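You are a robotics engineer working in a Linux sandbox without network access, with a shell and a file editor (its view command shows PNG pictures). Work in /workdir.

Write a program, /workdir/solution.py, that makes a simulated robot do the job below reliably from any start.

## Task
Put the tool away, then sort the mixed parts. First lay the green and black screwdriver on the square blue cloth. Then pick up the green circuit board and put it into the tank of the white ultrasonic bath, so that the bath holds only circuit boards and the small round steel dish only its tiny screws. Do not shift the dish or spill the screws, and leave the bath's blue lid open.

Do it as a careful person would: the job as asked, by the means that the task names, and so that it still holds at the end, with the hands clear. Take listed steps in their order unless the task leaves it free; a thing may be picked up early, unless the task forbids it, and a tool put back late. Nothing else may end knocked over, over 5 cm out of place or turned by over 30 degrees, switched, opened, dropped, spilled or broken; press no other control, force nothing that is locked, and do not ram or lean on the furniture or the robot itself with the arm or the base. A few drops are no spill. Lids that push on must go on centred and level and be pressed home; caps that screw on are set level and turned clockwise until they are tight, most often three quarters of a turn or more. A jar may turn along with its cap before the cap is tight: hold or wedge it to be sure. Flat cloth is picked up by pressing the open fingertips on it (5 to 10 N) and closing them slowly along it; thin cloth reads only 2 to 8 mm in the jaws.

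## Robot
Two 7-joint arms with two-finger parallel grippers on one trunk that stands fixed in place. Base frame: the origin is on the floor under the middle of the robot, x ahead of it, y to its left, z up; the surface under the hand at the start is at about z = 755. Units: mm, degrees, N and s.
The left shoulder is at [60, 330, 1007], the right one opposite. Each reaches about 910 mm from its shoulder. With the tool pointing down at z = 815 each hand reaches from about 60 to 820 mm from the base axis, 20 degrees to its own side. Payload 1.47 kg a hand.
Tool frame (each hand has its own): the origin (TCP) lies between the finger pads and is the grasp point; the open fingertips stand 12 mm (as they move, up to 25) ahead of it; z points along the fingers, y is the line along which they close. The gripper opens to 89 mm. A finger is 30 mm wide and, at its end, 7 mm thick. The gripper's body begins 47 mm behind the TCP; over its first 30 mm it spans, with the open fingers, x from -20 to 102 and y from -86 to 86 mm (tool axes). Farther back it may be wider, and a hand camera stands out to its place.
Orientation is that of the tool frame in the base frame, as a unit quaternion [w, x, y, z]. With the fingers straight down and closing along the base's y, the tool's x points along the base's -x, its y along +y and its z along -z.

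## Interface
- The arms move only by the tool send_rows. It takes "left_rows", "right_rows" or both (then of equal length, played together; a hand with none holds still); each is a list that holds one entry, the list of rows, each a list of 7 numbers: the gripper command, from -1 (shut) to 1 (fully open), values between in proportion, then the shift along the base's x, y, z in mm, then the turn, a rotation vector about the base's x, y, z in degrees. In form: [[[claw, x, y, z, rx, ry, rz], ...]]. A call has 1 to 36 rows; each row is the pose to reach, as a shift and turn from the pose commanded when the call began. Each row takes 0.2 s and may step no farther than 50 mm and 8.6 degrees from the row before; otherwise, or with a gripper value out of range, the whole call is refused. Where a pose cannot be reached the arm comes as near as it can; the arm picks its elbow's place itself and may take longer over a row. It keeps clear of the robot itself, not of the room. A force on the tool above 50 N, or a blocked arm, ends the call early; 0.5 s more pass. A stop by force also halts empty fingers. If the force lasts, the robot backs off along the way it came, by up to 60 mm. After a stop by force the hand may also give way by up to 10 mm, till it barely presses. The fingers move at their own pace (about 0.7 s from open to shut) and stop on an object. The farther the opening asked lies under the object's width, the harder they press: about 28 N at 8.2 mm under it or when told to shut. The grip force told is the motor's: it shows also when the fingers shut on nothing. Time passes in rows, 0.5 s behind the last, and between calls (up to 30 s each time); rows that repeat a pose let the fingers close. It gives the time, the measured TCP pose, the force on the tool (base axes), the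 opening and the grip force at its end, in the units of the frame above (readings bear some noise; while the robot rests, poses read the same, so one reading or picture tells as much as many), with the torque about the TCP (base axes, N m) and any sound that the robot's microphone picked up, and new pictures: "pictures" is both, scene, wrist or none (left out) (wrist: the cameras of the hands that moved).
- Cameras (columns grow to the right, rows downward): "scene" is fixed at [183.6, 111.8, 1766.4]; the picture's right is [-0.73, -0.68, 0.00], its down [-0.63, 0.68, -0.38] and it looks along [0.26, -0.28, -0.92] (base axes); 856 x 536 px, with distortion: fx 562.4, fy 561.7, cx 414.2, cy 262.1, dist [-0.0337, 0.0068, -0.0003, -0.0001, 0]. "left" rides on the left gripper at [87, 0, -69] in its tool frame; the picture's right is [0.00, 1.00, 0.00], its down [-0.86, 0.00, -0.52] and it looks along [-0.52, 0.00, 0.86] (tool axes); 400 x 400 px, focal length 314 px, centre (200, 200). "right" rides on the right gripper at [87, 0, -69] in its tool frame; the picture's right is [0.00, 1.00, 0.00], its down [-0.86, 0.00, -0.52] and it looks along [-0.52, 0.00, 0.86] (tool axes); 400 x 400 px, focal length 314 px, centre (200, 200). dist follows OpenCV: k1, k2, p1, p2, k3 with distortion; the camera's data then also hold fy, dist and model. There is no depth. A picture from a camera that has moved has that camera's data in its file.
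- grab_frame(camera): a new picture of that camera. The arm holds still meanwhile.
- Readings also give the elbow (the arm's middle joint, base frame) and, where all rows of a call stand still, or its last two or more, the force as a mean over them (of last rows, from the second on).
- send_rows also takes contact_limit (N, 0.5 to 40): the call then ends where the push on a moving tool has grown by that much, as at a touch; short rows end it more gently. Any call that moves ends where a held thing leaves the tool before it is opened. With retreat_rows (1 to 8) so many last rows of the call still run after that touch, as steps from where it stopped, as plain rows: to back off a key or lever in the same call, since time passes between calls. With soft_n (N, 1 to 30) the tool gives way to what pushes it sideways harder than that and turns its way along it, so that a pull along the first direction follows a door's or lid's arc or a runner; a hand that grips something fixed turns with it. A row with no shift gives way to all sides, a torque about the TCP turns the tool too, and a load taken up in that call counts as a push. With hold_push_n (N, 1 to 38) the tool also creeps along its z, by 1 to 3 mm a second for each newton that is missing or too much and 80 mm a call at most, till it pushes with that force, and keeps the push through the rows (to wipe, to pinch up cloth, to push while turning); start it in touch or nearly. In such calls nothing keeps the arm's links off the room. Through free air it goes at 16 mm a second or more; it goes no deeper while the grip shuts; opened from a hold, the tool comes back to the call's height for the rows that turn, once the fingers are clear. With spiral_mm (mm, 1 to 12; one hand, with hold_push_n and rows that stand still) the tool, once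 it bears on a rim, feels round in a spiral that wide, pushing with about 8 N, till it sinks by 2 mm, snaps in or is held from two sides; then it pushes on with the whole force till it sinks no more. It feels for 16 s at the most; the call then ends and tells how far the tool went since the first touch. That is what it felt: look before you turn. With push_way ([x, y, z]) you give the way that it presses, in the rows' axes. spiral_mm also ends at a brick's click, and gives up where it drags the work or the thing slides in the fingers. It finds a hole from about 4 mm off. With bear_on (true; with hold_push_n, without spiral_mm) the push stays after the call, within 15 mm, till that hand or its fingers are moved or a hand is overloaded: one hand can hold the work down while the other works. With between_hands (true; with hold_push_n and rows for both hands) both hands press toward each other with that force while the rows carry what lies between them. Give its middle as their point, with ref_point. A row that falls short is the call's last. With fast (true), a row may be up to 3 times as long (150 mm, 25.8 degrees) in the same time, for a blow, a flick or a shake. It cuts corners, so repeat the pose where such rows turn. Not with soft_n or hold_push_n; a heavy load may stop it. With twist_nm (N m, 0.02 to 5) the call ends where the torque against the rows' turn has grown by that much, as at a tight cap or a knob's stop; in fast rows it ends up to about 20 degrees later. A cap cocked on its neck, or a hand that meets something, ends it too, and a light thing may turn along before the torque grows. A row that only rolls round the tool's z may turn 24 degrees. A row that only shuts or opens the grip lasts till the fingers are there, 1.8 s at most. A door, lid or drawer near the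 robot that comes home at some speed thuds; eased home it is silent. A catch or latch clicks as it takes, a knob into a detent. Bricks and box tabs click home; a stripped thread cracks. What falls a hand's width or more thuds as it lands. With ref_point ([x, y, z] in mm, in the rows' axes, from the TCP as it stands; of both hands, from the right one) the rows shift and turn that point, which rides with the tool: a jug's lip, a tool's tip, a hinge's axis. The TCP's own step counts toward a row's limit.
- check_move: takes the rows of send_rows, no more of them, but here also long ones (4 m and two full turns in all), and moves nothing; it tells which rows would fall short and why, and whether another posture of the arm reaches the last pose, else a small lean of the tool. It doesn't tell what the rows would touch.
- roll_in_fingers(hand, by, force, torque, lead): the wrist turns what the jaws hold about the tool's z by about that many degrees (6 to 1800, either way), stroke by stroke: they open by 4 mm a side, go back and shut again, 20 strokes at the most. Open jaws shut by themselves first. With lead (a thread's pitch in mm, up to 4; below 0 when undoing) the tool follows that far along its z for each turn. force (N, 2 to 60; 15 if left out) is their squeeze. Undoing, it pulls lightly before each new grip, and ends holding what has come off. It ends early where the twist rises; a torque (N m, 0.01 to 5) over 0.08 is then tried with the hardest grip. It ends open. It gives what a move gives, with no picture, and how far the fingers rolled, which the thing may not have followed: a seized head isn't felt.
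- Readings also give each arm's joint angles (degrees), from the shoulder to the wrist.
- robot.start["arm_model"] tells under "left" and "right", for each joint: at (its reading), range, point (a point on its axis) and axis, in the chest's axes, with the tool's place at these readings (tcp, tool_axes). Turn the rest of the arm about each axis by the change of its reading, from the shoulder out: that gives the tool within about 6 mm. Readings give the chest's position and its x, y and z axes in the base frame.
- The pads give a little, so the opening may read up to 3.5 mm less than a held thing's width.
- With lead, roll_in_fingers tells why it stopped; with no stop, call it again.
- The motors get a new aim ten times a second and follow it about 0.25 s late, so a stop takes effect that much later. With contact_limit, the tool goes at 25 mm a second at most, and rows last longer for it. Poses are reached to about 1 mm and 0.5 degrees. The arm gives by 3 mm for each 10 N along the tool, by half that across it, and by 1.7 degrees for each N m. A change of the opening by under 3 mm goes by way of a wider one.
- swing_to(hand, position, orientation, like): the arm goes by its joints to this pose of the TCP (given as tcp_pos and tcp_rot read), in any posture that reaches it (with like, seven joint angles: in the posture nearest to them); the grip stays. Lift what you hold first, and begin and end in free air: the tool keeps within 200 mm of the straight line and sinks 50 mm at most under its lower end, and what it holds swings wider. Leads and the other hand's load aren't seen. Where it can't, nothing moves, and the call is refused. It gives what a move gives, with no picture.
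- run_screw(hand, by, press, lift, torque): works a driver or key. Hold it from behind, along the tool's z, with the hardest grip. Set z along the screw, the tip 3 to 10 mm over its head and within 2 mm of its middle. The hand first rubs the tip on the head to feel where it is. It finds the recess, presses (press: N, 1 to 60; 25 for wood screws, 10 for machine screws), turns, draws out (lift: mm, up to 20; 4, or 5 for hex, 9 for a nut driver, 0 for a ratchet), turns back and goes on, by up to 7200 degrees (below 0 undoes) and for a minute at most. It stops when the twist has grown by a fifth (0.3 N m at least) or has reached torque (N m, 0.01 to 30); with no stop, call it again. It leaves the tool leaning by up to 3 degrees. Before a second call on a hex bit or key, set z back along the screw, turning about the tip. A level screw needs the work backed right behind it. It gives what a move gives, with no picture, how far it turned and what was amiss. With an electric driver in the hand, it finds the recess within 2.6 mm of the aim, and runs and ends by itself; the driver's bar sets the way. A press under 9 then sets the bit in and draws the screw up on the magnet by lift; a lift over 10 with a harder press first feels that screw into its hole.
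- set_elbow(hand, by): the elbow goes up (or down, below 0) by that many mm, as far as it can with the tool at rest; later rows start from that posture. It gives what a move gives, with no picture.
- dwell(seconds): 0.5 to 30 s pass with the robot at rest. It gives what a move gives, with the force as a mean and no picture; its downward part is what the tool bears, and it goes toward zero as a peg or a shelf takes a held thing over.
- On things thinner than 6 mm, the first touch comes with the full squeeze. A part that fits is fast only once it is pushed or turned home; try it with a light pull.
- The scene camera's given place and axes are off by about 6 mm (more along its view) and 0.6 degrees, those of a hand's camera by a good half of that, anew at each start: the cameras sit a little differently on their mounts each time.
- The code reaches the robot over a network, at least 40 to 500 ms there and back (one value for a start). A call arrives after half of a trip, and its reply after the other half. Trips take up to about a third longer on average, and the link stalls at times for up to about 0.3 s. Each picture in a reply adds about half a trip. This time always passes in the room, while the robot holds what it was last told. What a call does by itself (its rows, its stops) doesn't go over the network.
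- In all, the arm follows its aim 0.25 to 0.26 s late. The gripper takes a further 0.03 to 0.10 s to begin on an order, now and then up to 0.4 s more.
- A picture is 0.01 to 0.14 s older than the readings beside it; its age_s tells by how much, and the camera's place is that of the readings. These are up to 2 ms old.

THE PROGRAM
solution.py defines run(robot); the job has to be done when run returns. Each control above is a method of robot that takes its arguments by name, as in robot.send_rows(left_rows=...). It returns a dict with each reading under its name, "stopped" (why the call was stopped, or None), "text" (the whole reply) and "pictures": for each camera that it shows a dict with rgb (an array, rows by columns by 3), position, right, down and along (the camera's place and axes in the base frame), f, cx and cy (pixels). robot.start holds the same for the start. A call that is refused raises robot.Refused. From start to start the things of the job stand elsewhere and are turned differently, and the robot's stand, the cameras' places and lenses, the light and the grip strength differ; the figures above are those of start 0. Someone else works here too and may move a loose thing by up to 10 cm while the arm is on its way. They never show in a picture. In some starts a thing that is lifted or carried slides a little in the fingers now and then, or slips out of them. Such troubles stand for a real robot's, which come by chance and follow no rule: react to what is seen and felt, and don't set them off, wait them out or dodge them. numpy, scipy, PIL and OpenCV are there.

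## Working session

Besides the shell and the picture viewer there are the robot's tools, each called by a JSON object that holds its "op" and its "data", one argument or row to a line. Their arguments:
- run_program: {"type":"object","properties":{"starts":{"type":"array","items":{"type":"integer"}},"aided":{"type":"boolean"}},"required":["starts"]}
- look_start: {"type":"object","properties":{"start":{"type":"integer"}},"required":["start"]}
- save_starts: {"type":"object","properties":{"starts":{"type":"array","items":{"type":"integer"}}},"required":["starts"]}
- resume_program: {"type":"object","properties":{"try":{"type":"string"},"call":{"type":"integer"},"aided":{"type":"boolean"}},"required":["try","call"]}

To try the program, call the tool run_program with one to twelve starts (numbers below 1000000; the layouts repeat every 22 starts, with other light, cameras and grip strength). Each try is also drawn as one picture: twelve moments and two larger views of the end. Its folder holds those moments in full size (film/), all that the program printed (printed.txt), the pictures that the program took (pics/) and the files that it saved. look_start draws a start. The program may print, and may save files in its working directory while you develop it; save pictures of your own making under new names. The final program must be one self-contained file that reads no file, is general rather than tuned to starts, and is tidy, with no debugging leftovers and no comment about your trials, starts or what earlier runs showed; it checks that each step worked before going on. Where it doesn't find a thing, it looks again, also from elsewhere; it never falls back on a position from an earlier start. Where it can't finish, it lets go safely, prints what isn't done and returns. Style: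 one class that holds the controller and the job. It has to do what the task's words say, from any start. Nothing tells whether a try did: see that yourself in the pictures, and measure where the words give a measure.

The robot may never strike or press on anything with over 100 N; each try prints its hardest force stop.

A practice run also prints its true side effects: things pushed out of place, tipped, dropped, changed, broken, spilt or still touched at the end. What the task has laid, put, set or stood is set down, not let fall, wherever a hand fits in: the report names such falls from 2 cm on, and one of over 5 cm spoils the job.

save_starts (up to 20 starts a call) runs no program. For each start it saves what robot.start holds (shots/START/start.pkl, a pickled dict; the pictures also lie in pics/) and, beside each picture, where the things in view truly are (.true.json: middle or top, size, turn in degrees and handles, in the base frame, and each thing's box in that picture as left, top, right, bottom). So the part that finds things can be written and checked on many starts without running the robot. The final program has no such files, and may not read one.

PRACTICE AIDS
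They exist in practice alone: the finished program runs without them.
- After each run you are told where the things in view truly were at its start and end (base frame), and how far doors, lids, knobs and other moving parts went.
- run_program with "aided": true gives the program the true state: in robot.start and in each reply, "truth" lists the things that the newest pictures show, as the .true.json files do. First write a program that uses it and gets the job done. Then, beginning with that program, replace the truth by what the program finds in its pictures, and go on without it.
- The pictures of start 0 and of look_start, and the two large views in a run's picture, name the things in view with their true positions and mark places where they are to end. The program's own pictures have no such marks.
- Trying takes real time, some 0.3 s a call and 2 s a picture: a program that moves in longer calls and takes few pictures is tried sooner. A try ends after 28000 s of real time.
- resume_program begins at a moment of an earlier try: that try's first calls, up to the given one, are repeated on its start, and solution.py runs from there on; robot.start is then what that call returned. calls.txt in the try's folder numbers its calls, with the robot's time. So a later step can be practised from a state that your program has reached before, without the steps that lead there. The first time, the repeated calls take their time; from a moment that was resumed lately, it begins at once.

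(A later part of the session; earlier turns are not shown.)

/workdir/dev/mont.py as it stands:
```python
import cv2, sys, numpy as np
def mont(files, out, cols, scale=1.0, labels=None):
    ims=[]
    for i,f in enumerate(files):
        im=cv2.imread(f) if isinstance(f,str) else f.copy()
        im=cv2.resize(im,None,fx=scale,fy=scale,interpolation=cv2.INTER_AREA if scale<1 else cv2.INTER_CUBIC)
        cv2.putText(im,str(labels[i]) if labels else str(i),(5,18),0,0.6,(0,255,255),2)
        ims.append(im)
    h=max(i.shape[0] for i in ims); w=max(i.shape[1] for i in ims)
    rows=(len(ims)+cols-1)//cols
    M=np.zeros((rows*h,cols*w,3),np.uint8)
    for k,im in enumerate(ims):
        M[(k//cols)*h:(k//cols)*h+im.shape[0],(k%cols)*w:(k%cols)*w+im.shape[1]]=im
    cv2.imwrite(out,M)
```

View /workdir/dev/m1.png

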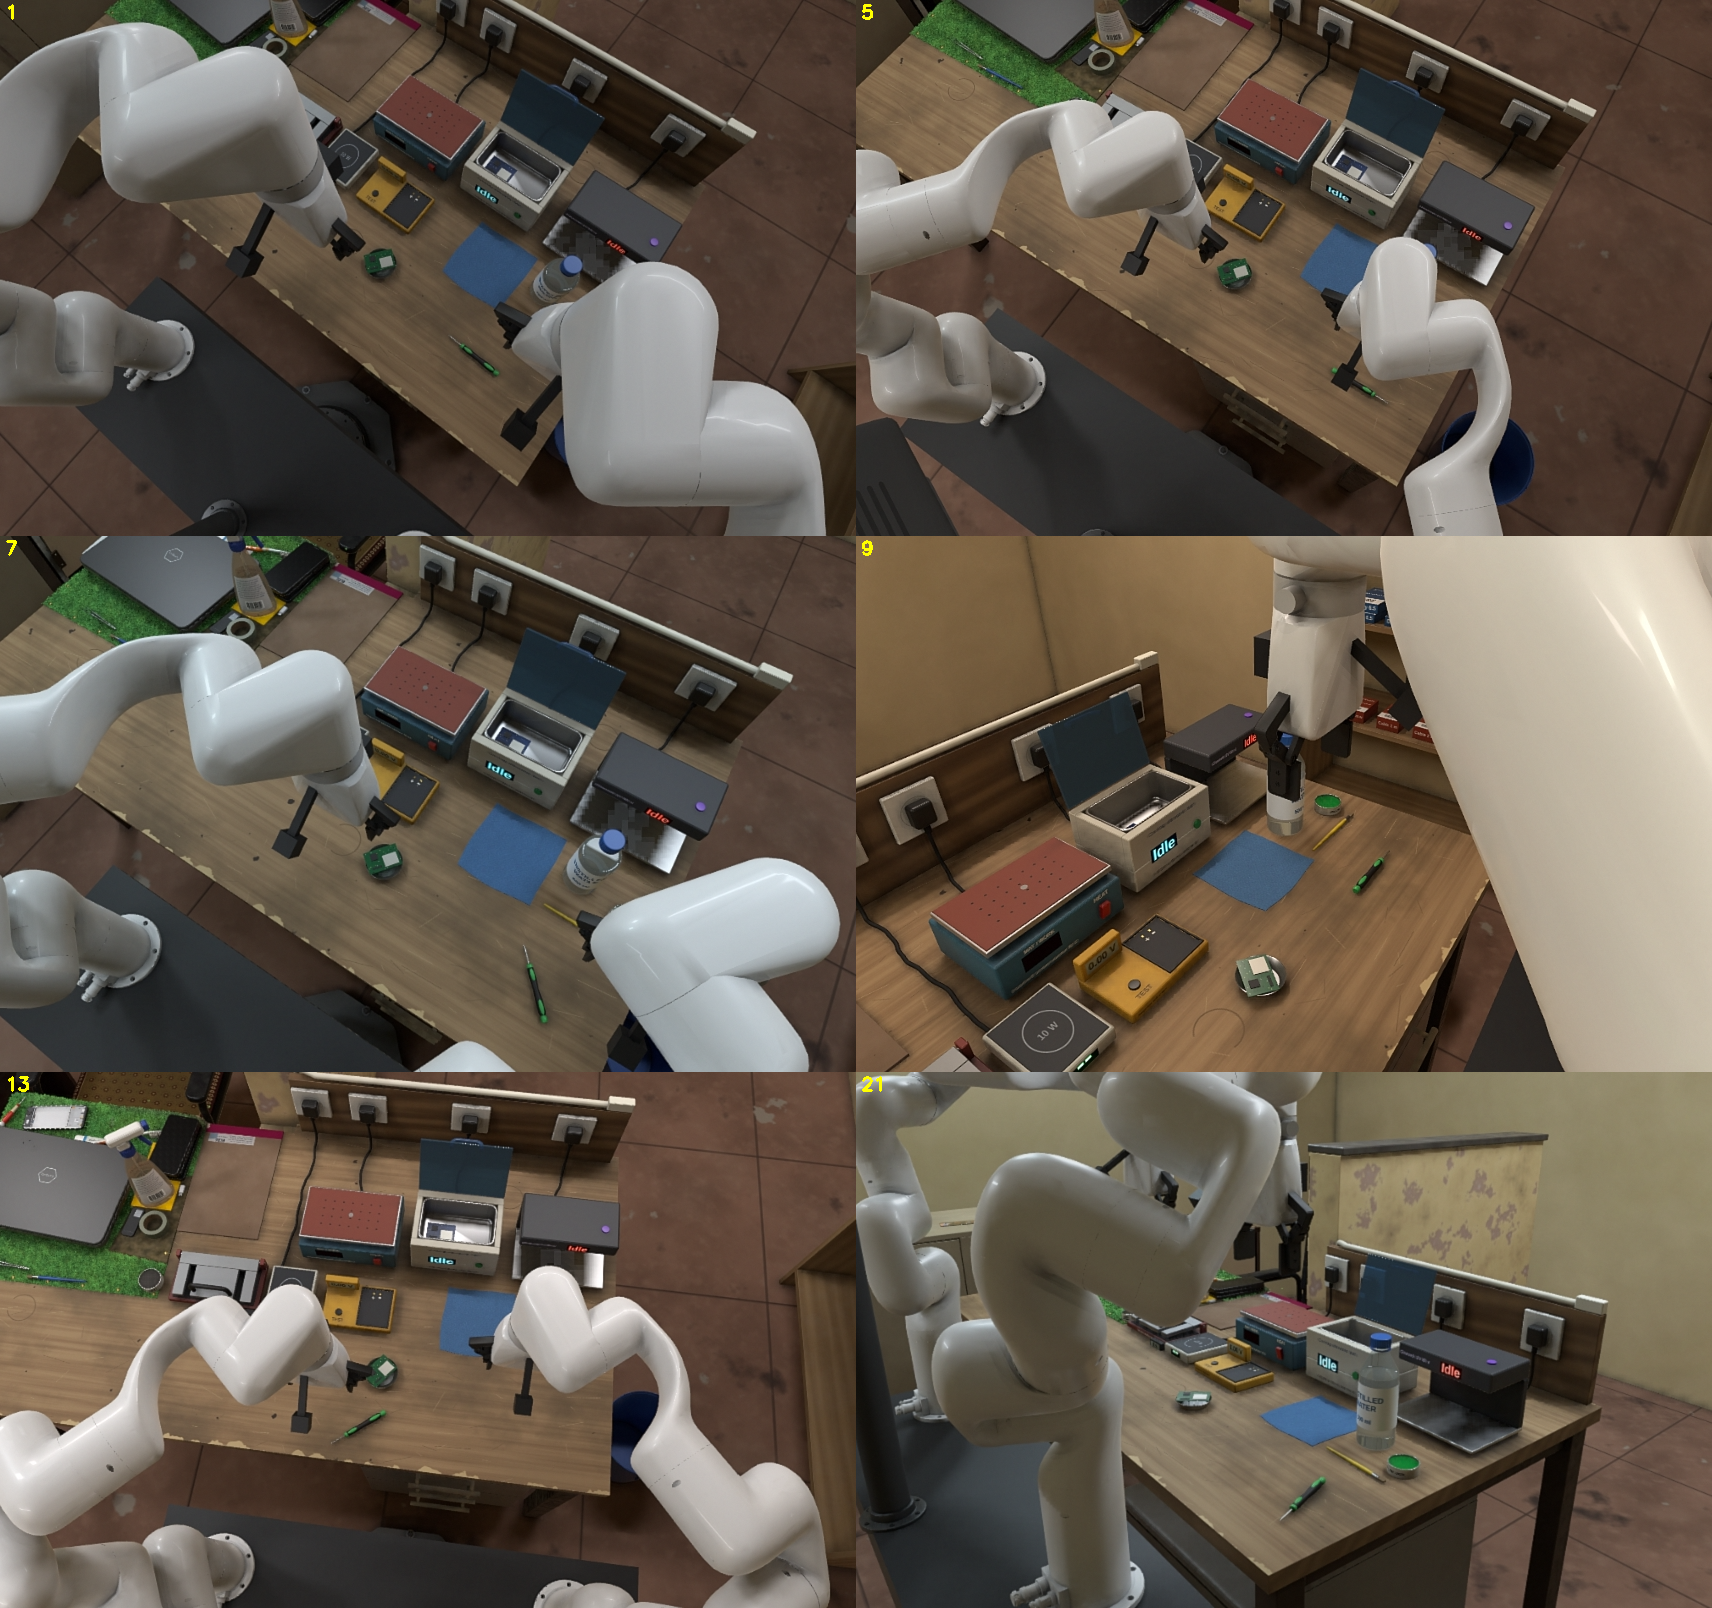

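View /workdir/dev/m2.png

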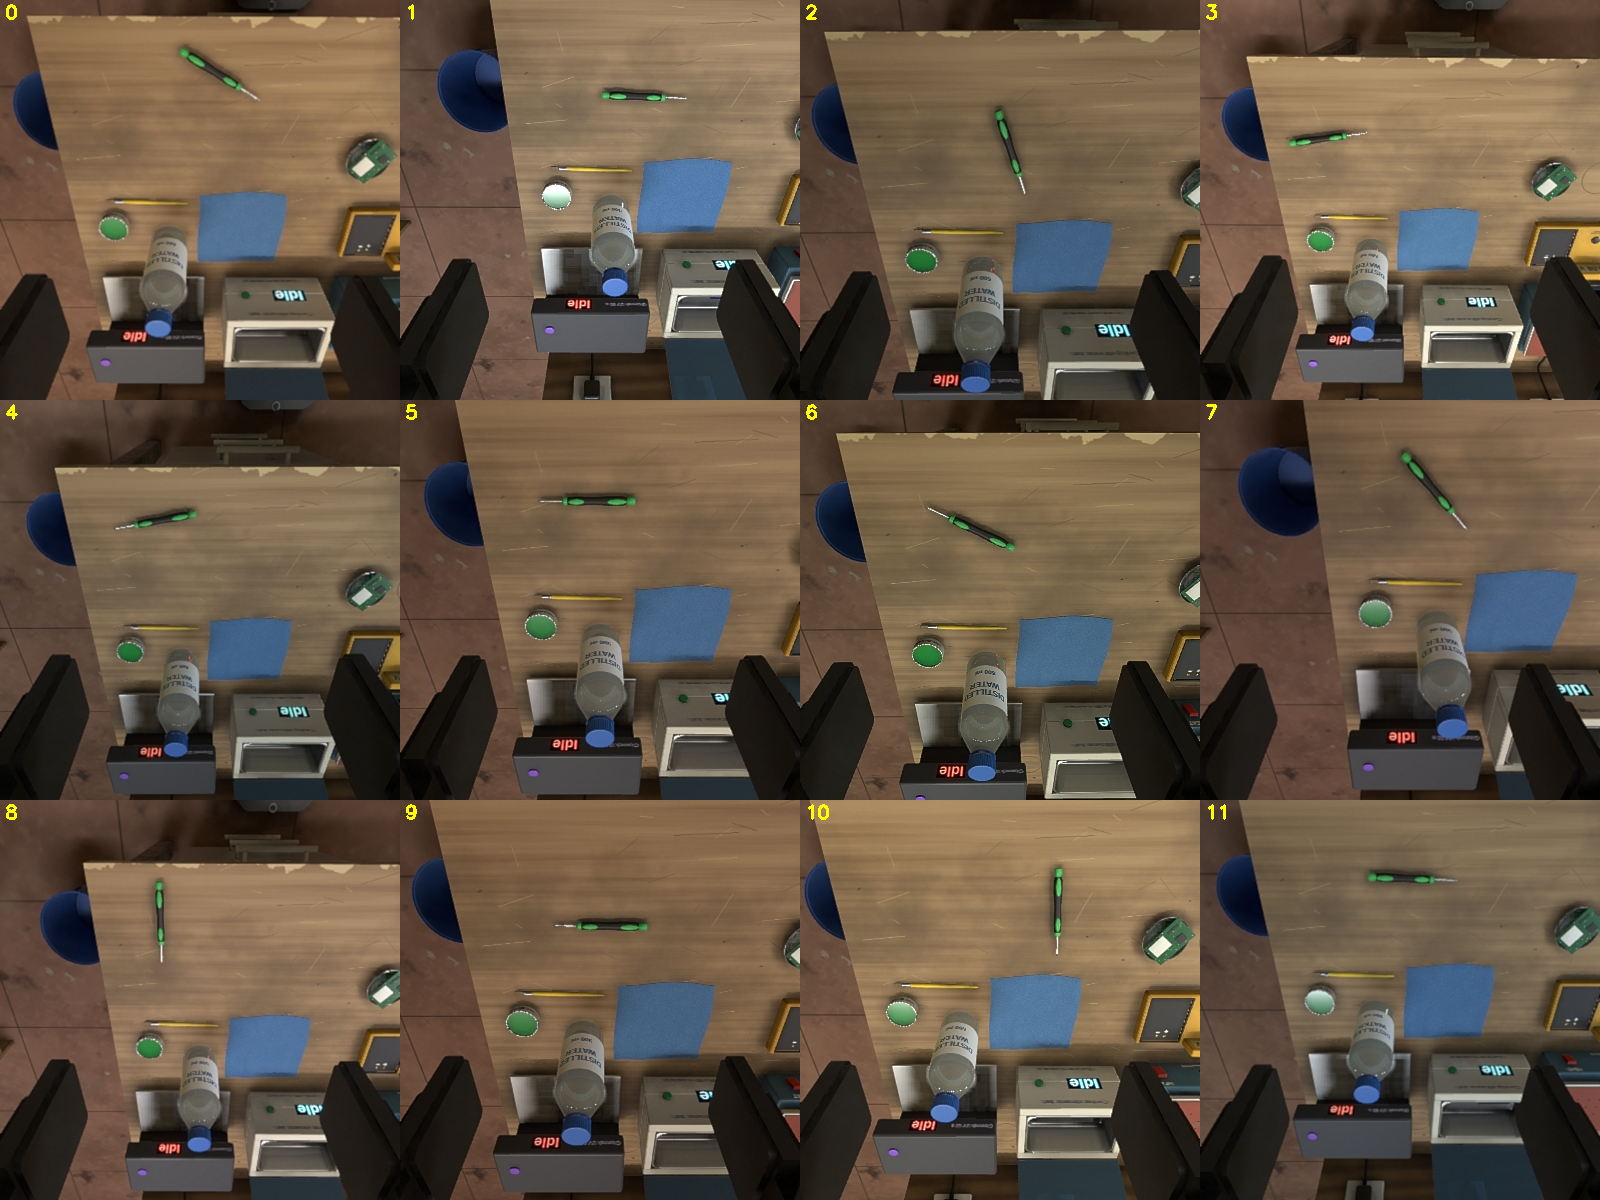

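View /workdir/dev/m3.png

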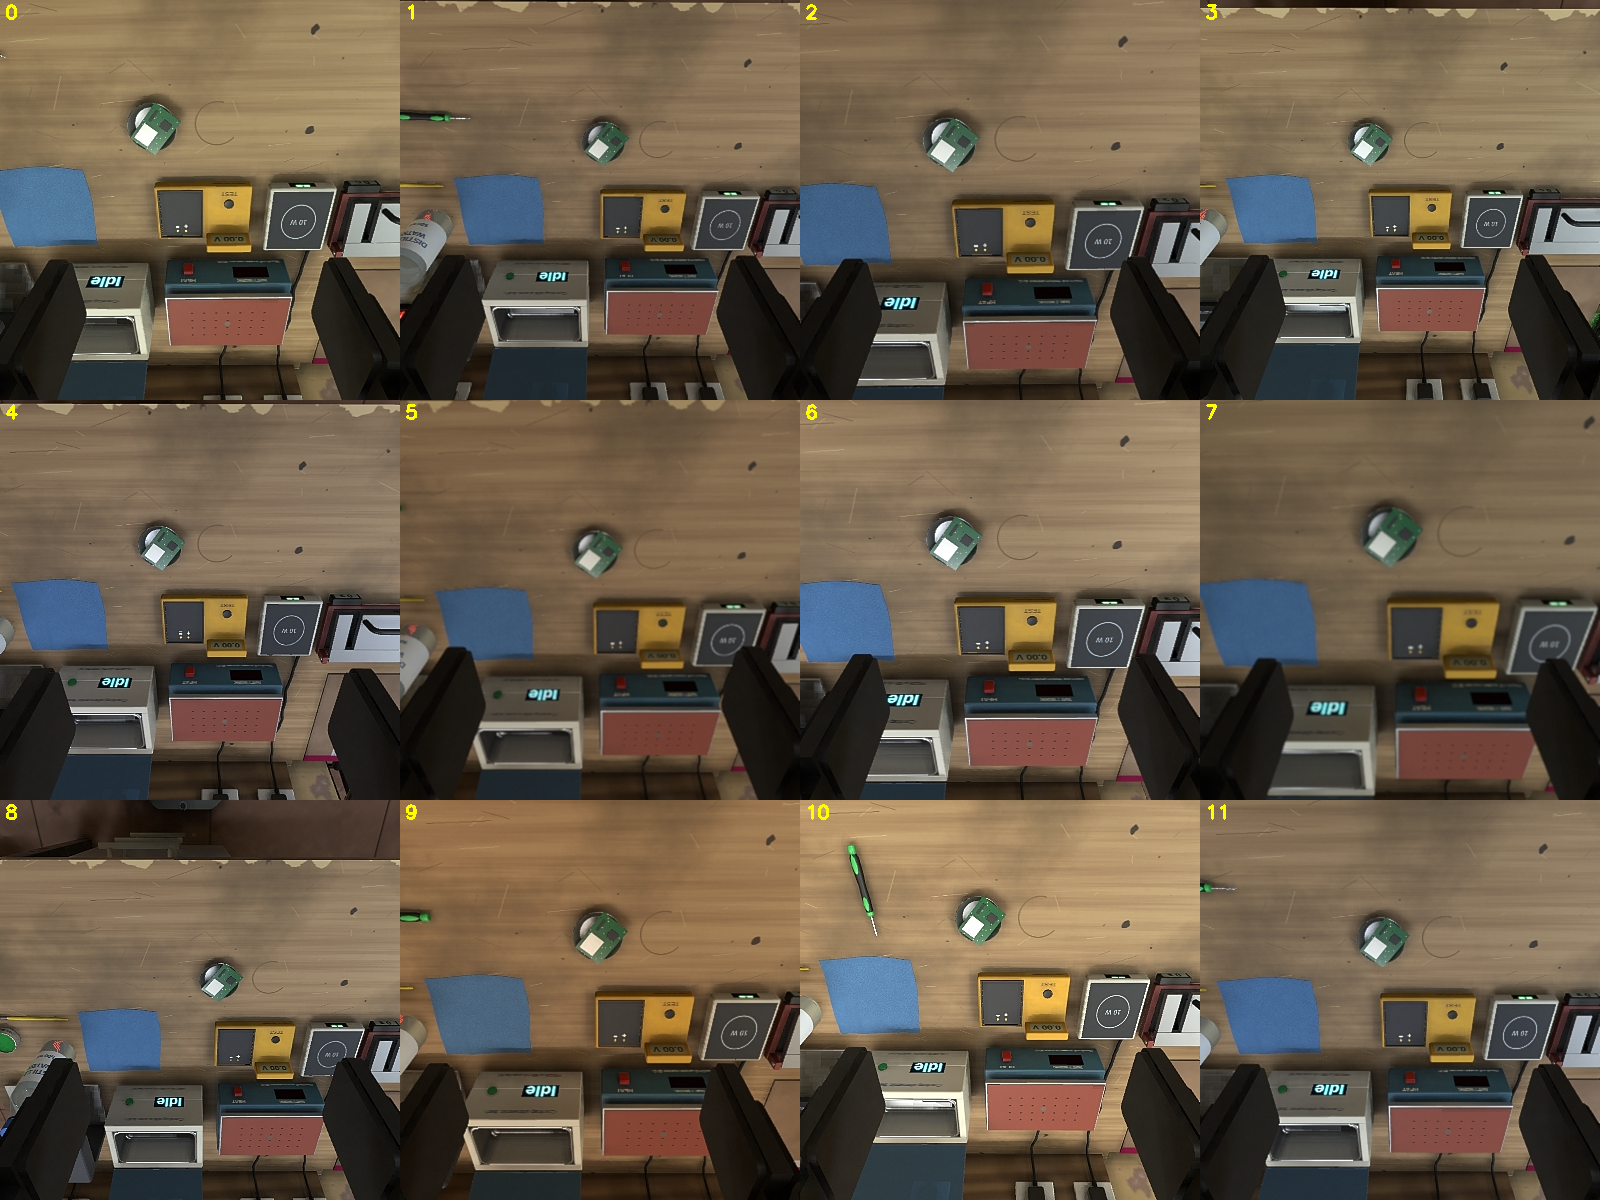

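```bash
cd /workdir; cat > dev/kin.py <<'E'
import pickle, numpy as np
from scipy.spatial.transform import Rotation as R
from scipy.optimize import least_squares
d=pickle.load(open('shots/0/start.pkl','rb'))
def fk(m,q):
    Rm=np.eye(3); t=np.zeros(3); pts=[]
    for a,p,ax,qi in zip(m['at'],m['point'],m['axis'],q):
        r=R.from_rotvec(np.radians(qi-a)*np.array(ax)/np.linalg.norm(ax)).as_matrix(); p=np.array(p)
        pts.append(Rm@p+t+[0,0,1007])
        t=Rm@(p-r@p)+t; Rm=Rm@r
    return Rm@np.array(m['tcp'])+t+[0,0,1007], Rm@np.array(m['tool_axes']).T, pts
DOWN=np.diag([-1.,1,-1])
def ik(m,p,Rt,q0=None):
    lo,hi=np.array(m['range']).T
    def f(q):
        a,b,_=fk(m,q)
        return np.r_[a-p, 300*R.from_matrix(b@Rt.T).as_rotvec()]
    s=least_squares(f,q0 if q0 is not None else m['at'],bounds=(lo,hi))
    return s.x,np.linalg.norm(s.fun)
if __name__=='__main__':
    m=d['arm_model']['right']
    for bx in (750,800):
        for by in (-90,-40,10):
            for z in (832,920):
              for t in range(0,40,2):
                q,e=ik(m,np.array([bx,by-33,z]),R.from_euler('y',-t,degrees=True).as_matrix()@DOWN)
                if e<0.5: print(bx,by,z,t,q.round()); break
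E
python3 dev/kin.py; python3 - <<'E'
import cv2
a=cv2.imread('/workdir/shots/9/pics/000_scene.png')
b=cv2.imread('/workdir/shots/13/pics/000_scene.png')
c=cv2.imread('/workdir/shots/7/pics/000_scene.png')
import numpy as np
A=cv2.resize(a[0:360,160:600],None,fx=2,fy=2,interpolation=cv2.INTER_CUBIC)
C=cv2.resize(c[80:320,440:660],None,fx=3,fy=3,interpolation=cv2.INTER_CUBIC)
cv2.imwrite('/workdir/dev/m1.png',np.hstack([A,C]))
E
```

```text
750 -90 832 0 [  21.   72.  -18.   27.   17.   82. -167.]
750 -90 920 4 [  22.   62.  -17.   32.   14.   84. -167.]
750 -40 832 4 [  26.   71.  -20.   29.   18.   77. -163.]
750 -40 920 8 [  34.   67.  -48.   31.   41.   83. -169.]
750 10 832 10 [  35.   70.  -32.   36.   28.   69. -162.]
750 10 920 12 [  27.   67.   -6.   23.    0.   79. -155.]
800 -90 832 12 [  24.   72.  -28.   31.   25.   68. -169.]
800 -90 920 16 [  21.   60.  -11.   38.    6.   67. -165.]
800 -40 832 16 [  30.   76.  -36.   29.   32.   66. -166.]
800 -40 920 20 [  33.   65.  -37.   36.   29.   65. -167.]
800 10 832 22 [  25.   71.   -1.   34.  -10.   55. -151.]
800 10 920 24 [  32.   70.  -30.   27.   20.   64. -159.]
```

View /workdir/dev/m1.png

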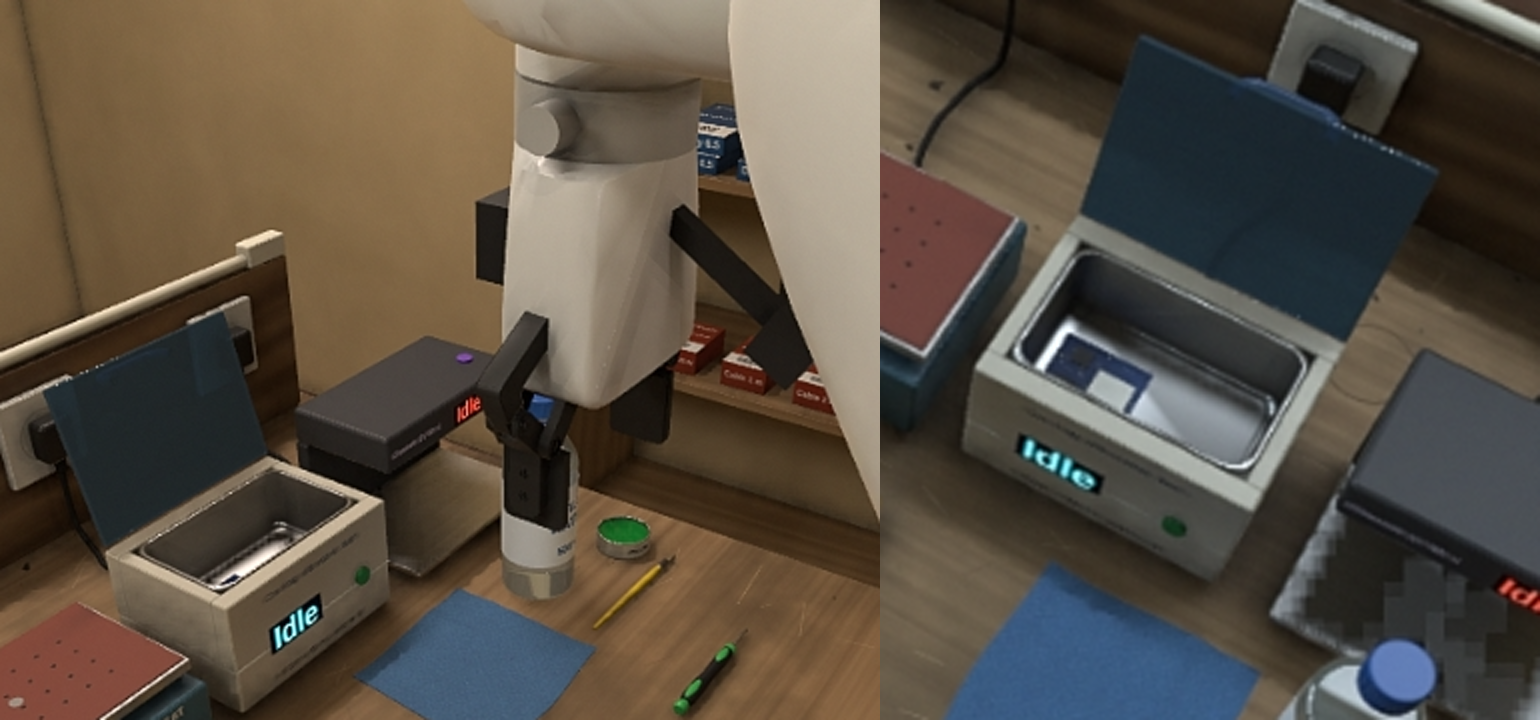

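```bash
cd /workdir; cat > dev/base.py <<'E'
import numpy as np, cv2, pickle
from scipy.spatial.transform import Rotation as Rot
DOWN=Rot.from_matrix(np.diag([-1.,1,-1]))
def ori(yaw=0,lean=0):
    return Rot.from_euler('z',yaw,degrees=True)*Rot.from_euler('y',-lean,degrees=True)*DOWN
class B:
    def __init__(s,robot):
        s.r=robot; s.last=robot.start; s.n=0
        s.cmd={h:s.pose(h) for h in('left','right')}; s.g={'left':1.,'right':1.}
    def pose(s,h):
        q=s.last[h+'_tcp_rot']; return np.array(s.last[h+'_tcp_pos'],float),Rot.from_quat([q[1],q[2],q[3],q[0]])
    def go(s,h,p=None,r=None,w=None,step=40,hold=0,tag=None,**kw):
        p0,r0=s.cmd[h]
        p=p0 if p is None else np.array(p,float); r=r0 if r is None else r
        if w is not None: s.g[h]=float(np.clip(w/44.5-1,-1,1))
        d=p-p0; rv=(r*r0.inv()).as_rotvec(degrees=True)
        n=max(1,int(np.ceil(max(np.linalg.norm(d)/step,np.linalg.norm(rv)/8))))
        rows=[[s.g[h],*map(float,d*k/n),*map(float,rv*k/n)] for k in range(1,n+1)]
        rows+= [rows[-1]]*hold
        s.last=s.r.send_rows(**{h+'_rows':[rows]},**kw)
        s.cmd[h]=(p,r) if not s.last['stopped'] else s.pose(h)
        a,b=s.pose(h)
        print('%s t=%.1f %s err %s rot %.2f w %.1f ff %.1f F %s stop %s'%(h,s.last['time_s'],a,(a-p).round(1),np.degrees((b*r.inv()).magnitude()),s.last[h+'_width'],s.last[h+'_finger_force'],s.last[h+'_contact_force'],s.last['stopped']))
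        if tag: s.save(tag)
        return s.last
    def save(s,tag):
        pickle.dump(dict(s.last),open(f'x_{tag}.pkl','wb'))
        for c,pp in s.last['pictures'].items(): cv2.imwrite(f'x_{tag}_{c}.png',pp['rgb'][:,:,::-1])
    def truth(s):
        t=s.r.start['truth']
        if isinstance(t,dict): t=t.get('things',t)
        return {x['name']:x for x in t}
E
cat dev/base.py > solution.py; cat >> solution.py <<'E'
def run(robot):
    b=B(robot); T=b.truth(); print(T.keys())
    bd=np.array(T['green circuit board']['centre']); ba=np.array(T['ultrasonic bath']['centre'])
    b.go('left',[350,400,1100]); print(b.last['text'])
    # fingertip calibration on the table
    b.go('right',[400,-120,830],ori())
    for w in (89,70,56,48,42,30,20,12,0):
        b.go('right',[400,-120,790],ori(),w=w,hold=3)
        b.go('right',[400,-120,760],ori(),step=2,contact_limit=3)
        if w==89: print(b.last['text'])
        b.go('right',hold=3)
        if w==89: print(b.last['text'])
    b.go('right',[400,-120,900],ori(),w=89)
    b.go('right',[bd[0],bd[1],900],ori(),hold=1,pictures='wrist',tag='d900')
    b.go('right',[bd[0]-20,bd[1],830],ori(),hold=1,pictures='wrist',tag='d830')
    b.go('right',[bd[0]+0,bd[1],805],ori(),hold=1,pictures='wrist',tag='d805')
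    b.go('right',[bd[0],bd[1],805],ori(-39),hold=1,pictures='wrist',tag='d805y')
    b.go('right',[bd[0],bd[1],805],ori(51),hold=1,pictures='wrist',tag='d805y2')
    b.go('right',[bd[0],bd[1],1000],ori(),hold=1,pictures='wrist',tag='d1000')
    b.go('right',[ba[0]-60,ba[1],1000],ori(),hold=1,pictures='wrist',tag='b1000')
    b.go('right',[ba[0]-30,ba[1],930],ori(),hold=1,pictures='both',tag='b930')
    b.go('right',[ba[0]-100,ba[1],1000],ori(0,20),hold=1,pictures='wrist',tag='b1000l')
    # look at the right hand from the left hand
    b.go('right',[450,-60,1000],ori(),w=42,hold=3)
    Rl=Rot.from_euler('x',-59,degrees=True)*Rot.from_euler('z',90,degrees=True)*DOWN
    Rl=Rot.from_euler('x',-59,degrees=True)*Rot.from_euler('z',-90,degrees=True)*DOWN
    b.go('left',[450,170,1100],Rl,hold=2,pictures='wrist',tag='side')
    b.go('right',[450,-60,1000],ori(90),hold=2)
    b.go('left',hold=1,pictures='wrist',tag='front')
    b.go('right',w=56,hold=3)
    b.go('left',hold=1,pictures='wrist',tag='front56')
    b.go('right',w=12,hold=3)
    b.go('left',hold=1,pictures='wrist',tag='front12')
E
```

```text
(no output)
```

{"op": "run_program", "data": {
  "starts": [0],
  "aided": true
}}

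```text
start 0: the program ran to its end; ended at 95 s after 47 calls; force stops 0; side effects: none; picture: runs/003_start0/film.png
truly, at the start (base frame, mm): green precision screwdriver middle [310.0, -201.0, 761.0], turned 60.0 degrees; blue cleaning cloth middle [572.0, -157.0, 756.0]; green circuit board middle [432.0, 35.0, 772.0], turned 141.0 degrees; ultrasonic bath middle [750.0, -90.0, 810.0], turned -90.0 degrees; blue bottle cap middle [595.0, -285.0, 938.0], turned -90.0 degrees; steel screw dish middle [430.0, 30.0, 763.0], turned 90.0 degrees; test button middle [550.0, 140.0, 775.0], slid to -0.0 (shut 0.0, open 2.0); battery tester middle [570.0, 100.0, 782.0], turned -90.0 degrees; wireless charging pad middle [580.0, 250.0, 770.0], turned -90.0 degrees; distilled water bottle middle [595.0, -285.0, 849.0], turned -90.0 degrees; heat switch middle [672.0, 74.0, 790.0], turned to -12.0 degrees (shut -12.0, open 12.0)
truly, at the end (base frame, mm): green precision screwdriver middle [310.0, -201.0, 761.0], turned 60.0 degrees; blue cleaning cloth middle [572.0, -157.0, 756.0]; green circuit board middle [432.0, 35.0, 772.0], turned 141.0 degrees; ultrasonic bath middle [750.0, -90.0, 810.0], turned -90.0 degrees; steel screw dish middle [430.0, 30.0, 763.0], turned 90.0 degrees; blue bottle cap middle [595.0, -285.0, 938.0], turned -90.0 degrees; battery tester middle [570.0, 100.0, 782.0], turned -90.0 degrees; bath start button middle [682.0, -145.0, 809.0], slid to -0.0 (shut 0.0, open 2.0); distilled water bottle middle [595.0, -285.0, 849.0], turned -90.0 degrees; test button middle [550.0, 140.0, 775.0], slid to -0.0 (shut 0.0, open 2.0); heat switch middle [672.0, 74.0, 790.0], turned to -12.0 degrees (shut -12.0, open 12.0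); blue circuit board middle [750.0, -55.0, 810.0], turned 90.0 degrees; wireless charging pad middle [580.0, 250.0, 770.0], turned -90.0 degrees; yellow mask brush middle [513.0, -319.0, 758.0], turned -92.0 degrees; bath lid middle [835.0, -90.0, 934.0], turned to 105.0 degrees (shut 0.0, open 105.0); press lid middle [589.0, 415.0, 790.0], turned to -4.0 degrees (shut 0.0, open 110.0)
truly, parts that move: test button slides from 0 (shut) to 2 (open) mm: -0 at the start, -0 to -0 on the way, -0 at the end; heat switch turns from -12 (shut) to 12 (open) degrees: -12 at the start, -12 to -12 on the way, -12 at the end; press lid turns from 0 (shut) to 110 (open) degrees: -4 at the start, -4 to -4 on the way, -4 at the end; bath start button slides from 0 (shut) to 2 (open) mm: -0 at the start, -0 to -0 on the way, -0 at the end; top bench pedestal drawer slides from 0 (shut) to 455 (open) mm: 0 at the start, 0 to 0 on the way, 0 at the end; bath lid turns from 0 (shut) to 105 (open) degrees: 105 at the start, 105 to 105 on the way, 105 at the end; uv start button slides from 0 (shut) to 2 (open) mm: -0 at the start, -0 to -0 on the way, -0 at the end
.2  780.2] err [0. 0. 0.] rot 0.00 w 11.6 ff 0.0 F [0.2, 0.6, -0.8] stop None
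right t=51.7 [ 399.6 -119.4  790.6] err [-0.4  0.6  0.6] rot 0.34 w 0.0 ff 22.8 F [0.9, 0.6, -0.1] stop None
right t=53.9 [ 399.5 -119.6  779.6] err [-0.5  0.4 19.6] rot 0.34 w 0.0 ff 23.2 F [0.1, 0.4, 0.2] stop stopped in row 7 (right hand): the force on the tool changed by as much as was asked; the commanded pose now lies on the row's line, as far along as the tool got
right t=55.5 [ 399.5 -119.6  779.6] err [0. 0. 0.] rot 0.00 w 0.0 ff 22.7 F [-0.1, -0.7, 0.2] stop None
right t=57.1 [ 400.4 -120.9  900. ] err [ 0.4 -0.9  0. ] rot 0.32 w 88.7 ff 0.0 F [0.1, -0.6, -0.4] stop None
right t=59.0 [430.2  32.3 897.3] err [-1.8 -2.7 -2.7] rot 0.36 w 88.7 ff 0.0 F [0.4, -0.4, 0.2] stop None
right t=60.5 [414.   33.7 827.4] err [ 2.  -1.3 -2.6] rot 0.26 w 88.7 ff 0.0 F [-0.1, -0.5, 0.6] stop None
right t=61.9 [435.   34.4 803.2] err [ 3.  -0.6 -1.8] rot 0.36 w 88.7 ff 0.1 F [-0.7, 0.2, 0.6] stop None
right t=64.0 [432.1  35.3 805.2] err [0.1 0.3 0.2] rot 0.11 w 88.7 ff 0.1 F [-0.3, -0.4, -0.1] stop None
right t=67.5 [433.4  35.8 804.7] err [ 1.4  0.8 -0.3] rot 0.14 w 88.7 ff 0.1 F [0.0, -0.1, -0.1] stop None
right t=70.0 [433.8  36.3 999.7] err [ 1.8  1.3 -0.3] rot 0.11 w 88.7 ff 0.0 F [-1.5, -0.7, 1.2] stop None
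right t=72.9 [ 691.2  -90.5 1001.2] err [ 1.2 -0.5  1.2] rot 0.20 w 88.7 ff 0.0 F [-0.7, 0.5, 0.5] stop None
right t=74.4 [720.5 -90.3 928.9] err [ 0.5 -0.3 -1.1] rot 0.20 w 88.7 ff 0.1 F [0.6, 0.2, 0.3] stop None
right t=76.5 [ 650.8  -90.5 1000.9] err [ 0.8 -0.5  0.9] rot 0.18 w 88.7 ff 0.0 F [0.2, 1.0, 0.1] stop None
right t=79.3 [ 453.7  -57.9 1000.2] err [3.7 2.1 0.2] rot 0.16 w 41.6 ff 0.3 F [0.1, 0.1, 0.3] stop None
left t=82.2 [ 426.7  227.3 1099.4] err [-23.3  57.3  -0.6] rot 26.37 w 88.6 ff 0.0 F [0.1, -0.4, 0.1] stop None
right t=87.3 [450.6 -59.3 999.8] err [ 0.6  0.7 -0.2] rot 7.80 w 41.6 ff 0.0 F [-0.3, 1.4, 0.5] stop None
left t=88.4 [ 426.4  227.2 1099.5] err [-23.6  57.2  -0.5] rot 26.30 w 88.6 ff 0.1 F [0.4, -0.2, 0.1] stop None
right t=90.3 [ 450.8  -59.8 1000. ] err [0.8 0.2 0. ] rot 7.87 w 55.3 ff 0.0 F [0.3, -0.5, 0.3] stop None
left t=91.5 [ 426.4  227.1 1099.6] err [-23.6  57.1  -0.4] rot 26.30 w 88.6 ff 0.1 F [0.1, 0.1, -0.4] stop None
right t=93.7 [ 450.8  -59.8 1000. ] err [0.8 0.2 0. ] rot 7.87 w 12.2 ff 0.1 F [0.5, -0.8, -0.4] stop None
left t=94.8 [ 426.4  227.1 1099.6] err [-23.6  57.1  -0.4] rot 26.30 w 88.6 ff 0.1 F [-0.5, -1.0, -0.1] stop None
```

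```bash
cd /workdir; ls runs/003_start0 runs/003_start0/*/ | head -80; cat runs/003_start0/printed.txt | head -120 | cut -c1-260
```

```text
runs/003_start0:
calls.txt
film
film.png
pics
printed.txt
solution.py
x_b1000.pkl
x_b1000_right.png
x_b1000l.pkl
x_b1000l_right.png
x_b930.pkl
x_b930_right.png
x_b930_scene.png
x_d1000.pkl
x_d1000_right.png
x_d805.pkl
x_d805_right.png
x_d805y.pkl
x_d805y2.pkl
x_d805y2_right.png
x_d805y_right.png
x_d830.pkl
x_d830_right.png
x_d900.pkl
x_d900_right.png
x_front.pkl
x_front12.pkl
x_front12_left.png
x_front56.pkl
x_front56_left.png
x_front_left.png
x_side.pkl
x_side_left.png

runs/003_start0/film/:
00_0s.png
01_13s.png
02_19s.png
03_30s.png
04_36s.png
05_47s.png
06_52s.png
07_64s.png
08_70s.png
09_82s.png
10_89s.png
11_95s.png

runs/003_start0/pics/:
000_left.json
000_left.png
000_right.json
000_right.png
000_scene.json
000_scene.png
041_right.json
041_right.png
042_right.json
042_right.png
043_right.json
043_right.png
044_right.json
044_right.png
046_right.json
046_right.png
047_right.json
047_right.png
049_right.json
049_right.png
050_right.json
050_right.png
050_scene.json
050_scene.png
051_right.json
051_right.png
053_left.json
053_left.png
056_left.json
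056_left.png
dict_keys(['green precision screwdriver', 'blue cleaning cloth', 'green circuit board', 'ultrasonic bath', 'blue bottle cap', 'steel screw dish', 'test button', 'battery tester', 'wireless charging pad', 'distilled water bottle', 'heat switch'])
left t=2.3 [ 351.2  402.  1100. ] err [1.2 2.  0. ] rot 0.26 w 88.6 ff 0.1 F [-0.1, 0.6, -0.4] stop None
time_s: 2.3
left_tcp_pos: [351.2, 402.0, 1100.0]
left_tcp_rot: [0.001, -0.001, 1.0, -0.002]
left_contact_force: [-0.1, 0.6, -0.4]
left_ft_torque: [0.01, -0.01, 0.0]
left_width: 88.6
left_finger_force: 0.1
left_joint angles: [40.8, -45.3, -33.7, 124.3, -23.2, 95.2, -166.5]
left_elbow: [-53.3, 467.4, 1245.3]
right_tcp_pos: [317.1, -230.3, 1157.1]
right_tcp_rot: [0.0, 0.0, 1.0, 0.0]
right_contact_force: [-0.3, -0.6, 0.4]
right_ft_torque: [0.03, -0.03, -0.01]
right_width: 88.9
right_finger_force: 0.1
right_joint angles: [63.7, -41.1, -23.7, 116.1, -15.6, 102.1, -138.0]
right_elbow: [7.7, -478.4, 1257.3]
left joints allow a turn about the tool's z of: [70.0, -360.0]
chest position: [0.1, -0.1, 1007.1]
chest axes: [[1.0, 0.0, 0.0], [0.0, 1.0, 0.0001], [0.0, -0.0001, 1.0]]
right t=5.0 [ 402.7 -120.8  829.8] err [ 2.7 -0.8 -0.2] rot 0.16 w 88.9 ff 0.1 F [-0.1, 0.5, 0.4] stop None
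right t=6.6 [ 403.1 -121.4  789.8] err [ 3.1 -1.4 -0.2] rot 0.00 w 88.9 ff 0.0 F [0.0, -0.5, 0.2] stop None
right t=9.9 [ 401.2 -119.6  767.4] err [1.2 0.4 7.4] rot 0.00 w 88.9 ff 0.3 F [0.3, 0.7, 0.2] stop stopped in row 13 (right hand): the force on the tool changed by as much as was asked; the commanded pose now lies on the row's line, as far along as the tool go
time_s: 9.9
left_tcp_pos: [352.0, 401.5, 1100.0]
left_tcp_rot: [0.0, -0.001, 1.0, 0.0]
left_contact_force: [0.3, 0.3, -0.4]
left_ft_torque: [0.0, 0.01, 0.02]
left_width: 88.6
left_finger_force: 0.1
left_joint angles: [40.8, -45.1, -33.6, 124.3, -23.2, 95.1, -166.4]
left_elbow: [-55.3, 467.2, 1243.2]
right_tcp_pos: [401.2, -119.6, 767.4]
right_tcp_rot: [0.0, 0.0, 1.0, 0.0]
right_contact_force: [0.3, 0.7, 0.2]
right_ft_torque: [-0.03, -0.03, 0.03]
right_width: 88.9
right_finger_force: 0.3
right_joint angles: [71.6, 13.1, -37.9, 143.0, 17.4, 27.7, -161.2]
right_elbow: [124.2, -241.6, 1283.3]
right joints allow a turn about the tool's z of: [360.0, -20.0]
chest position: [0.1, 0.0, 1007.1]
chest axes: [[1.0, 0.0, 0.0], [0.0, 1.0, 0.0], [0.0, 0.0, 1.0]]
stopped in row 13 (right hand): the force on the tool changed by as much as was asked; the commanded pose now lies on the row's line, as far along as the tool got
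right t=11.5 [ 401.2 -119.6  767.4] err [0. 0. 0.] rot 0.00 w 88.9 ff 0.3 F [-0.5, 0.0, -0.3] stop None
time_s: 11.5
left_tcp_pos: [352.0, 401.5, 1100.0]
left_tcp_rot: [0.0, -0.001, 1.0, 0.0]
left_contact_force: [-0.4, -0.2, -0.8]
left_mean force: [-0.04, 0.03, -0.2]
left_ft_torque: [0.01, 0.02, 0.0]
left_width: 88.6
left_finger_force: 0.0
left_joint angles: [40.8, -45.1, -33.6, 124.3, -23.2, 95.1, -166.4]
left_elbow: [-55.3, 467.2, 1243.2]
right_tcp_pos: [401.2, -119.6, 767.4]
right_tcp_rot: [0.0, 0.0, 1.0, 0.0]
right_contact_force: [-0.5, 0.0, -0.3]
right_mean force: [0.14, -0.09, 0.22]
right_ft_torque: [0.01, -0.02, -0.01]
right_width: 88.9
right_finger_force: 0.3
right_joint angles: [71.6, 13.1, -37.9, 143.0, 17.4, 27.7, -161.1]
right_elbow: [124.2, -241.6, 1283.3]
right joints allow a turn about the tool's z of: [360.0, -20.0]
chest position: [0.1, 0.0, 1007.1]
chest axes: [[1.0, 0.0, 0.0], [0.0, 1.0, 0.0], [0.0, 0.0, 1.0]]
right t=13.1 [ 398.7 -121.2  791.4] err [-1.3 -1.2  1.4] rot 0.16 w 69.5 ff 0.0 F [0.1, -0.3, -0.5] stop None
right t=16.0 [ 398.8 -120.5  773.6] err [-1.2 -0.5 13.6] rot 0.11 w 69.5 ff 0.1 F [0.4, 0.0, 0.8] stop stopped in row 11 (right hand): the force on the tool changed by as much as was asked; the commanded pose now lies on the row's line, as far along as the too
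right t=17.6 [ 398.8 -120.5  773.6] err [0. 0. 0.] rot 0.00 w 69.5 ff 0.3 F [0.2, -0.3, 1.5] stop None
right t=19.1 [ 399.8 -120.5  790.5] err [-0.2 -0.5  0.5] rot 0.11 w 55.7 ff 0.0 F [-0.4, 0.3, -0.4] stop None
right t=21.6 [ 400.8 -120.4  776.9] err [ 0.8 -0.4 16.9] rot 0.11 w 55.7 ff 0.1 F [0.3, -0.7, 0.4] stop stopped in row 9 (right hand): the force on the tool changed by as much as was asked; the commanded pose now lies on the row's line, as far along as the too
right t=23.2 [ 400.7 -120.3  776.9] err [-0.1  0.1  0. ] rot 0.00 w 55.7 ff 0.1 F [0.1, -0.1, 0.2] stop None
right t=24.8 [ 399.  -119.7  789.4] err [-1.   0.3 -0.6] rot 0.34 w 47.6 ff 0.1 F [0.1, -0.5, 0.7] stop None
right t=27.1 [ 399.  -119.6  778.4] err [-1.   0.4 18.4] rot 0.34 w 47.6 ff 0.0 F [-0.4, 0.0, -0.1] stop stopped in row 8 (right hand): the force on the tool changed by as much as was asked; the commanded pose now lies on the row's line, as far along as the to
right t=28.7 [ 399.1 -119.6  778.4] err [0.1 0.  0. ] rot 0.00 w 47.6 ff 0.1 F [0.7, -0.9, -0.2] stop None
right t=30.3 [ 398.7 -120.3  790. ] err [-1.3 -0.3  0. ] rot 0.23 w 41.5 ff 0.1 F [-0.1, -0.5, -0.4] stop None
right t=32.6 [ 400.7 -118.3  779.2] err [ 0.7  1.7 19.2] rot 0.23 w 41.5 ff 0.1 F [-0.3, -0.7, 0.8] stop stopped in row 7 (right hand): the force on the tool changed by as much as was asked; the commanded pose now lies on the row's line, as far along as the to
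right t=34.1 [ 399.9 -119.   779. ] err [-0.8 -0.7 -0.2] rot 0.00 w 41.5 ff 0.1 F [0.2, 0.9, -0.8] stop None
right t=35.7 [ 399.4 -121.7  788.1] err [-0.6 -1.7 -1.9] rot 0.23 w 29.5 ff 0.2 F [0.2, 0.4, -0.3] stop None
right t=37.8 [ 400.4 -121.4  779.9] err [ 0.4 -1.4 19.9] rot 0.23 w 29.5 ff 0.0 F [-0.6, -0.2, -0.3] stop stopped in row 7 (right hand): the force on the tool changed by as much as was asked; the commanded pose now lies on the row's line, as far along as the t
right t=39.4 [ 399.6 -120.8  780. ] err [-0.8  0.6  0.1] rot 0.00 w 29.5 ff 0.0 F [0.1, 0.1, 0.3] stop None
right t=41.0 [ 398.4 -121.5  789.5] err [-1.6 -1.5 -0.5] rot 0.34 w 20.0 ff 0.0 F [-0.3, 0.7, 0.2] stop None
right t=43.3 [ 399.3 -120.8  780.4] err [-0.7 -0.8 20.4] rot 0.34 w 20.0 ff 0.1 F [-0.3, -0.5, 0.5] stop stopped in row 8 (right hand): the force on the tool changed by as much as was asked; the commanded pose now lies on the row's line, as far along as the to
right t=44.9 [ 399.3 -120.8  780.4] err [0. 0. 0.] rot 0.00 w 20.0 ff 0.1 F [0.0, -1.2, -0.4] stop None
right t=46.4 [ 399.8 -120.6  790.4] err [-0.2 -0.6  0.4] rot 0.23 w 11.6 ff 0.1 F [0.6, 0.2, -0.3] stop None
right t=48.6 [ 399.9 -120.2  780.2] err [-0.1 -0.2 20.2] rot 0.23 w 11.6 ff 0.0 F [-0.6, 1.0, 0.8] stop stopped in row 7 (right hand): the force on the tool changed by as much as was asked; the commanded pose now lies on the row's line, as far along as the too
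right t=50.1 [ 399.9 -120.2  780.2] err [0. 0. 0.] rot 0.00 w 11.6 ff 0.0 F [0.2, 0.6, -0.8] stop None
right t=51.7 [ 399.6 -119.4  790.6] err [-0.4  0.6  0.6] rot 0.34 w 0.0 ff 22.8 F [0.9, 0.6, -0.1] stop None
right t=53.9 [ 399.5 -119.6  779.6] err [-0.5  0.4 19.6] rot 0.34 w 0.0 ff 23.2 F [0.1, 0.4, 0.2] stop stopped in row 7 (right hand): the force on the tool changed by as much as was asked; the commanded pose now lies on the row's line, as far along as the tool
right t=55.5 [ 399.5 -119.6  779.6] err [0. 0. 0.] rot 0.00 w 0.0 ff 22.7 F [-0.1, -0.7, 0.2] stop None
right t=57.1 [ 400.4 -120.9  900. ] err [ 0.4 -0.9  0. ] rot 0.32 w 88.7 ff 0.0 F [0.1, -0.6, -0.4] stop None
right t=59.0 [430.2  32.3 897.3] err [-1.8 -2.7 -2.7] rot 0.36 w 88.7 ff 0.0 F [0.4, -0.4, 0.2] stop None
right t=60.5 [414.   33.7 827.4] err [ 2.  -1.3 -2.6] rot 0.26 w 88.7 ff 0.0 F [-0.1, -0.5, 0.6] stop None
right t=61.9 [435.   34.4 803.2] err [ 3.  -0.6 -1.8] rot 0.36 w 88.7 ff 0.1 F [-0.7, 0.2, 0.6] stop None
right t=64.0 [432.1  35.3 805.2] err [0.1 0.3 0.2] rot 0.11 w 88.7 ff 0.1 F [-0.3, -0.4, -0.1] stop None
right t=67.5 [433.4  35.8 804.7] err [ 1.4  0.8 -0.3] rot 0.14 w 88.7 ff 0.1 F [0.0, -0.1, -0.1] stop None
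right t=70.0 [433.8  36.3 999.7] err [ 1.8  1.3 -0.3] rot 0.11 w 88.7 ff 0.0 F [-1.5, -0.7, 1.2] stop None
right t=72.9 [ 691.2  -90.5 1001.2] err [ 1.2 -0.5  1.2] rot 0.20 w 88.7 ff 0.0 F [-0.7, 0.5, 0.5] stop None
right t=74.4 [720.5 -90.3 928.9] err [ 0.5 -0.3 -1.1] rot 0.20 w 88.7 ff 0.1 F [0.6, 0.2, 0.3] stop None
right t=76.5 [ 650.8  -90.5 1000.9] err [ 0.8 -0.5  0.9] rot 0.18 w 88.7 ff 0.0 F [0.2, 1.0, 0.1] stop None
right t=79.3 [ 453.7  -57.9 1000.2] err [3.7 2.1 0.2] rot 0.16 w 41.6 ff 0.3 F [0.1, 0.1, 0.3] stop None
left t=82.2 [ 426.7  227.3 1099.4] err [-23.3  57.3  -0.6] rot 26.37 w 88.6 ff 0.0 F [0.1, -0.4, 0.1] stop None
right t=87.3 [450.6 -59.3 999.8] err [ 0.6  0.7 -0.2] rot 7.80 w 41.6 ff 0.0 F [-0.3, 1.4, 0.5] stop None
left t=88.4 [ 426.4  227.2 1099.5] err [-23.6  57.2  -0.5] rot 26.30 w 88.6 ff 0.1 F [0.4, -0.2, 0.1] stop None
right t=90.3 [ 450.8  -59.8 1000. ] err [0.8 0.2 0. ] rot 7.87 w 55.3 ff 0.0 F [0.3, -0.5, 0.3] stop None
left t=91.5 [ 426.4  227.1 1099.6] err [-23.6  57.1  -0.4] rot 26.30 w 88.6 ff 0.1 F [0.1, 0.1, -0.4] stop None
right t=93.7 [ 450.8  -59.8 1000. ] err [0.8 0.2 0. ] rot 7.87 w 12.2 ff 0.1 F [0.5, -0.8, -0.4] stop None
left t=94.8 [ 426.4  227.1 1099.6] err [-23.6  57.1  -0.4] rot 26.30 w 88.6 ff 0.1 F [-0.5, -1.0, -0.1] stop None
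```

```bash
cd /workdir; python3 -c "
import sys; sys.path.insert(0,'dev')
from mont import *
S=['d1000_right','d900_right','d830_right','d805_right','d805y_right','d805y2_right','b1000_right','b930_right','b1000l_right','side_left','front_left','front12_left']
mont([f'runs/003_start0/x_{s}.png' for s in S],'dev/m1.png',4,1.2,S)
"
```

```text
(no output)
```

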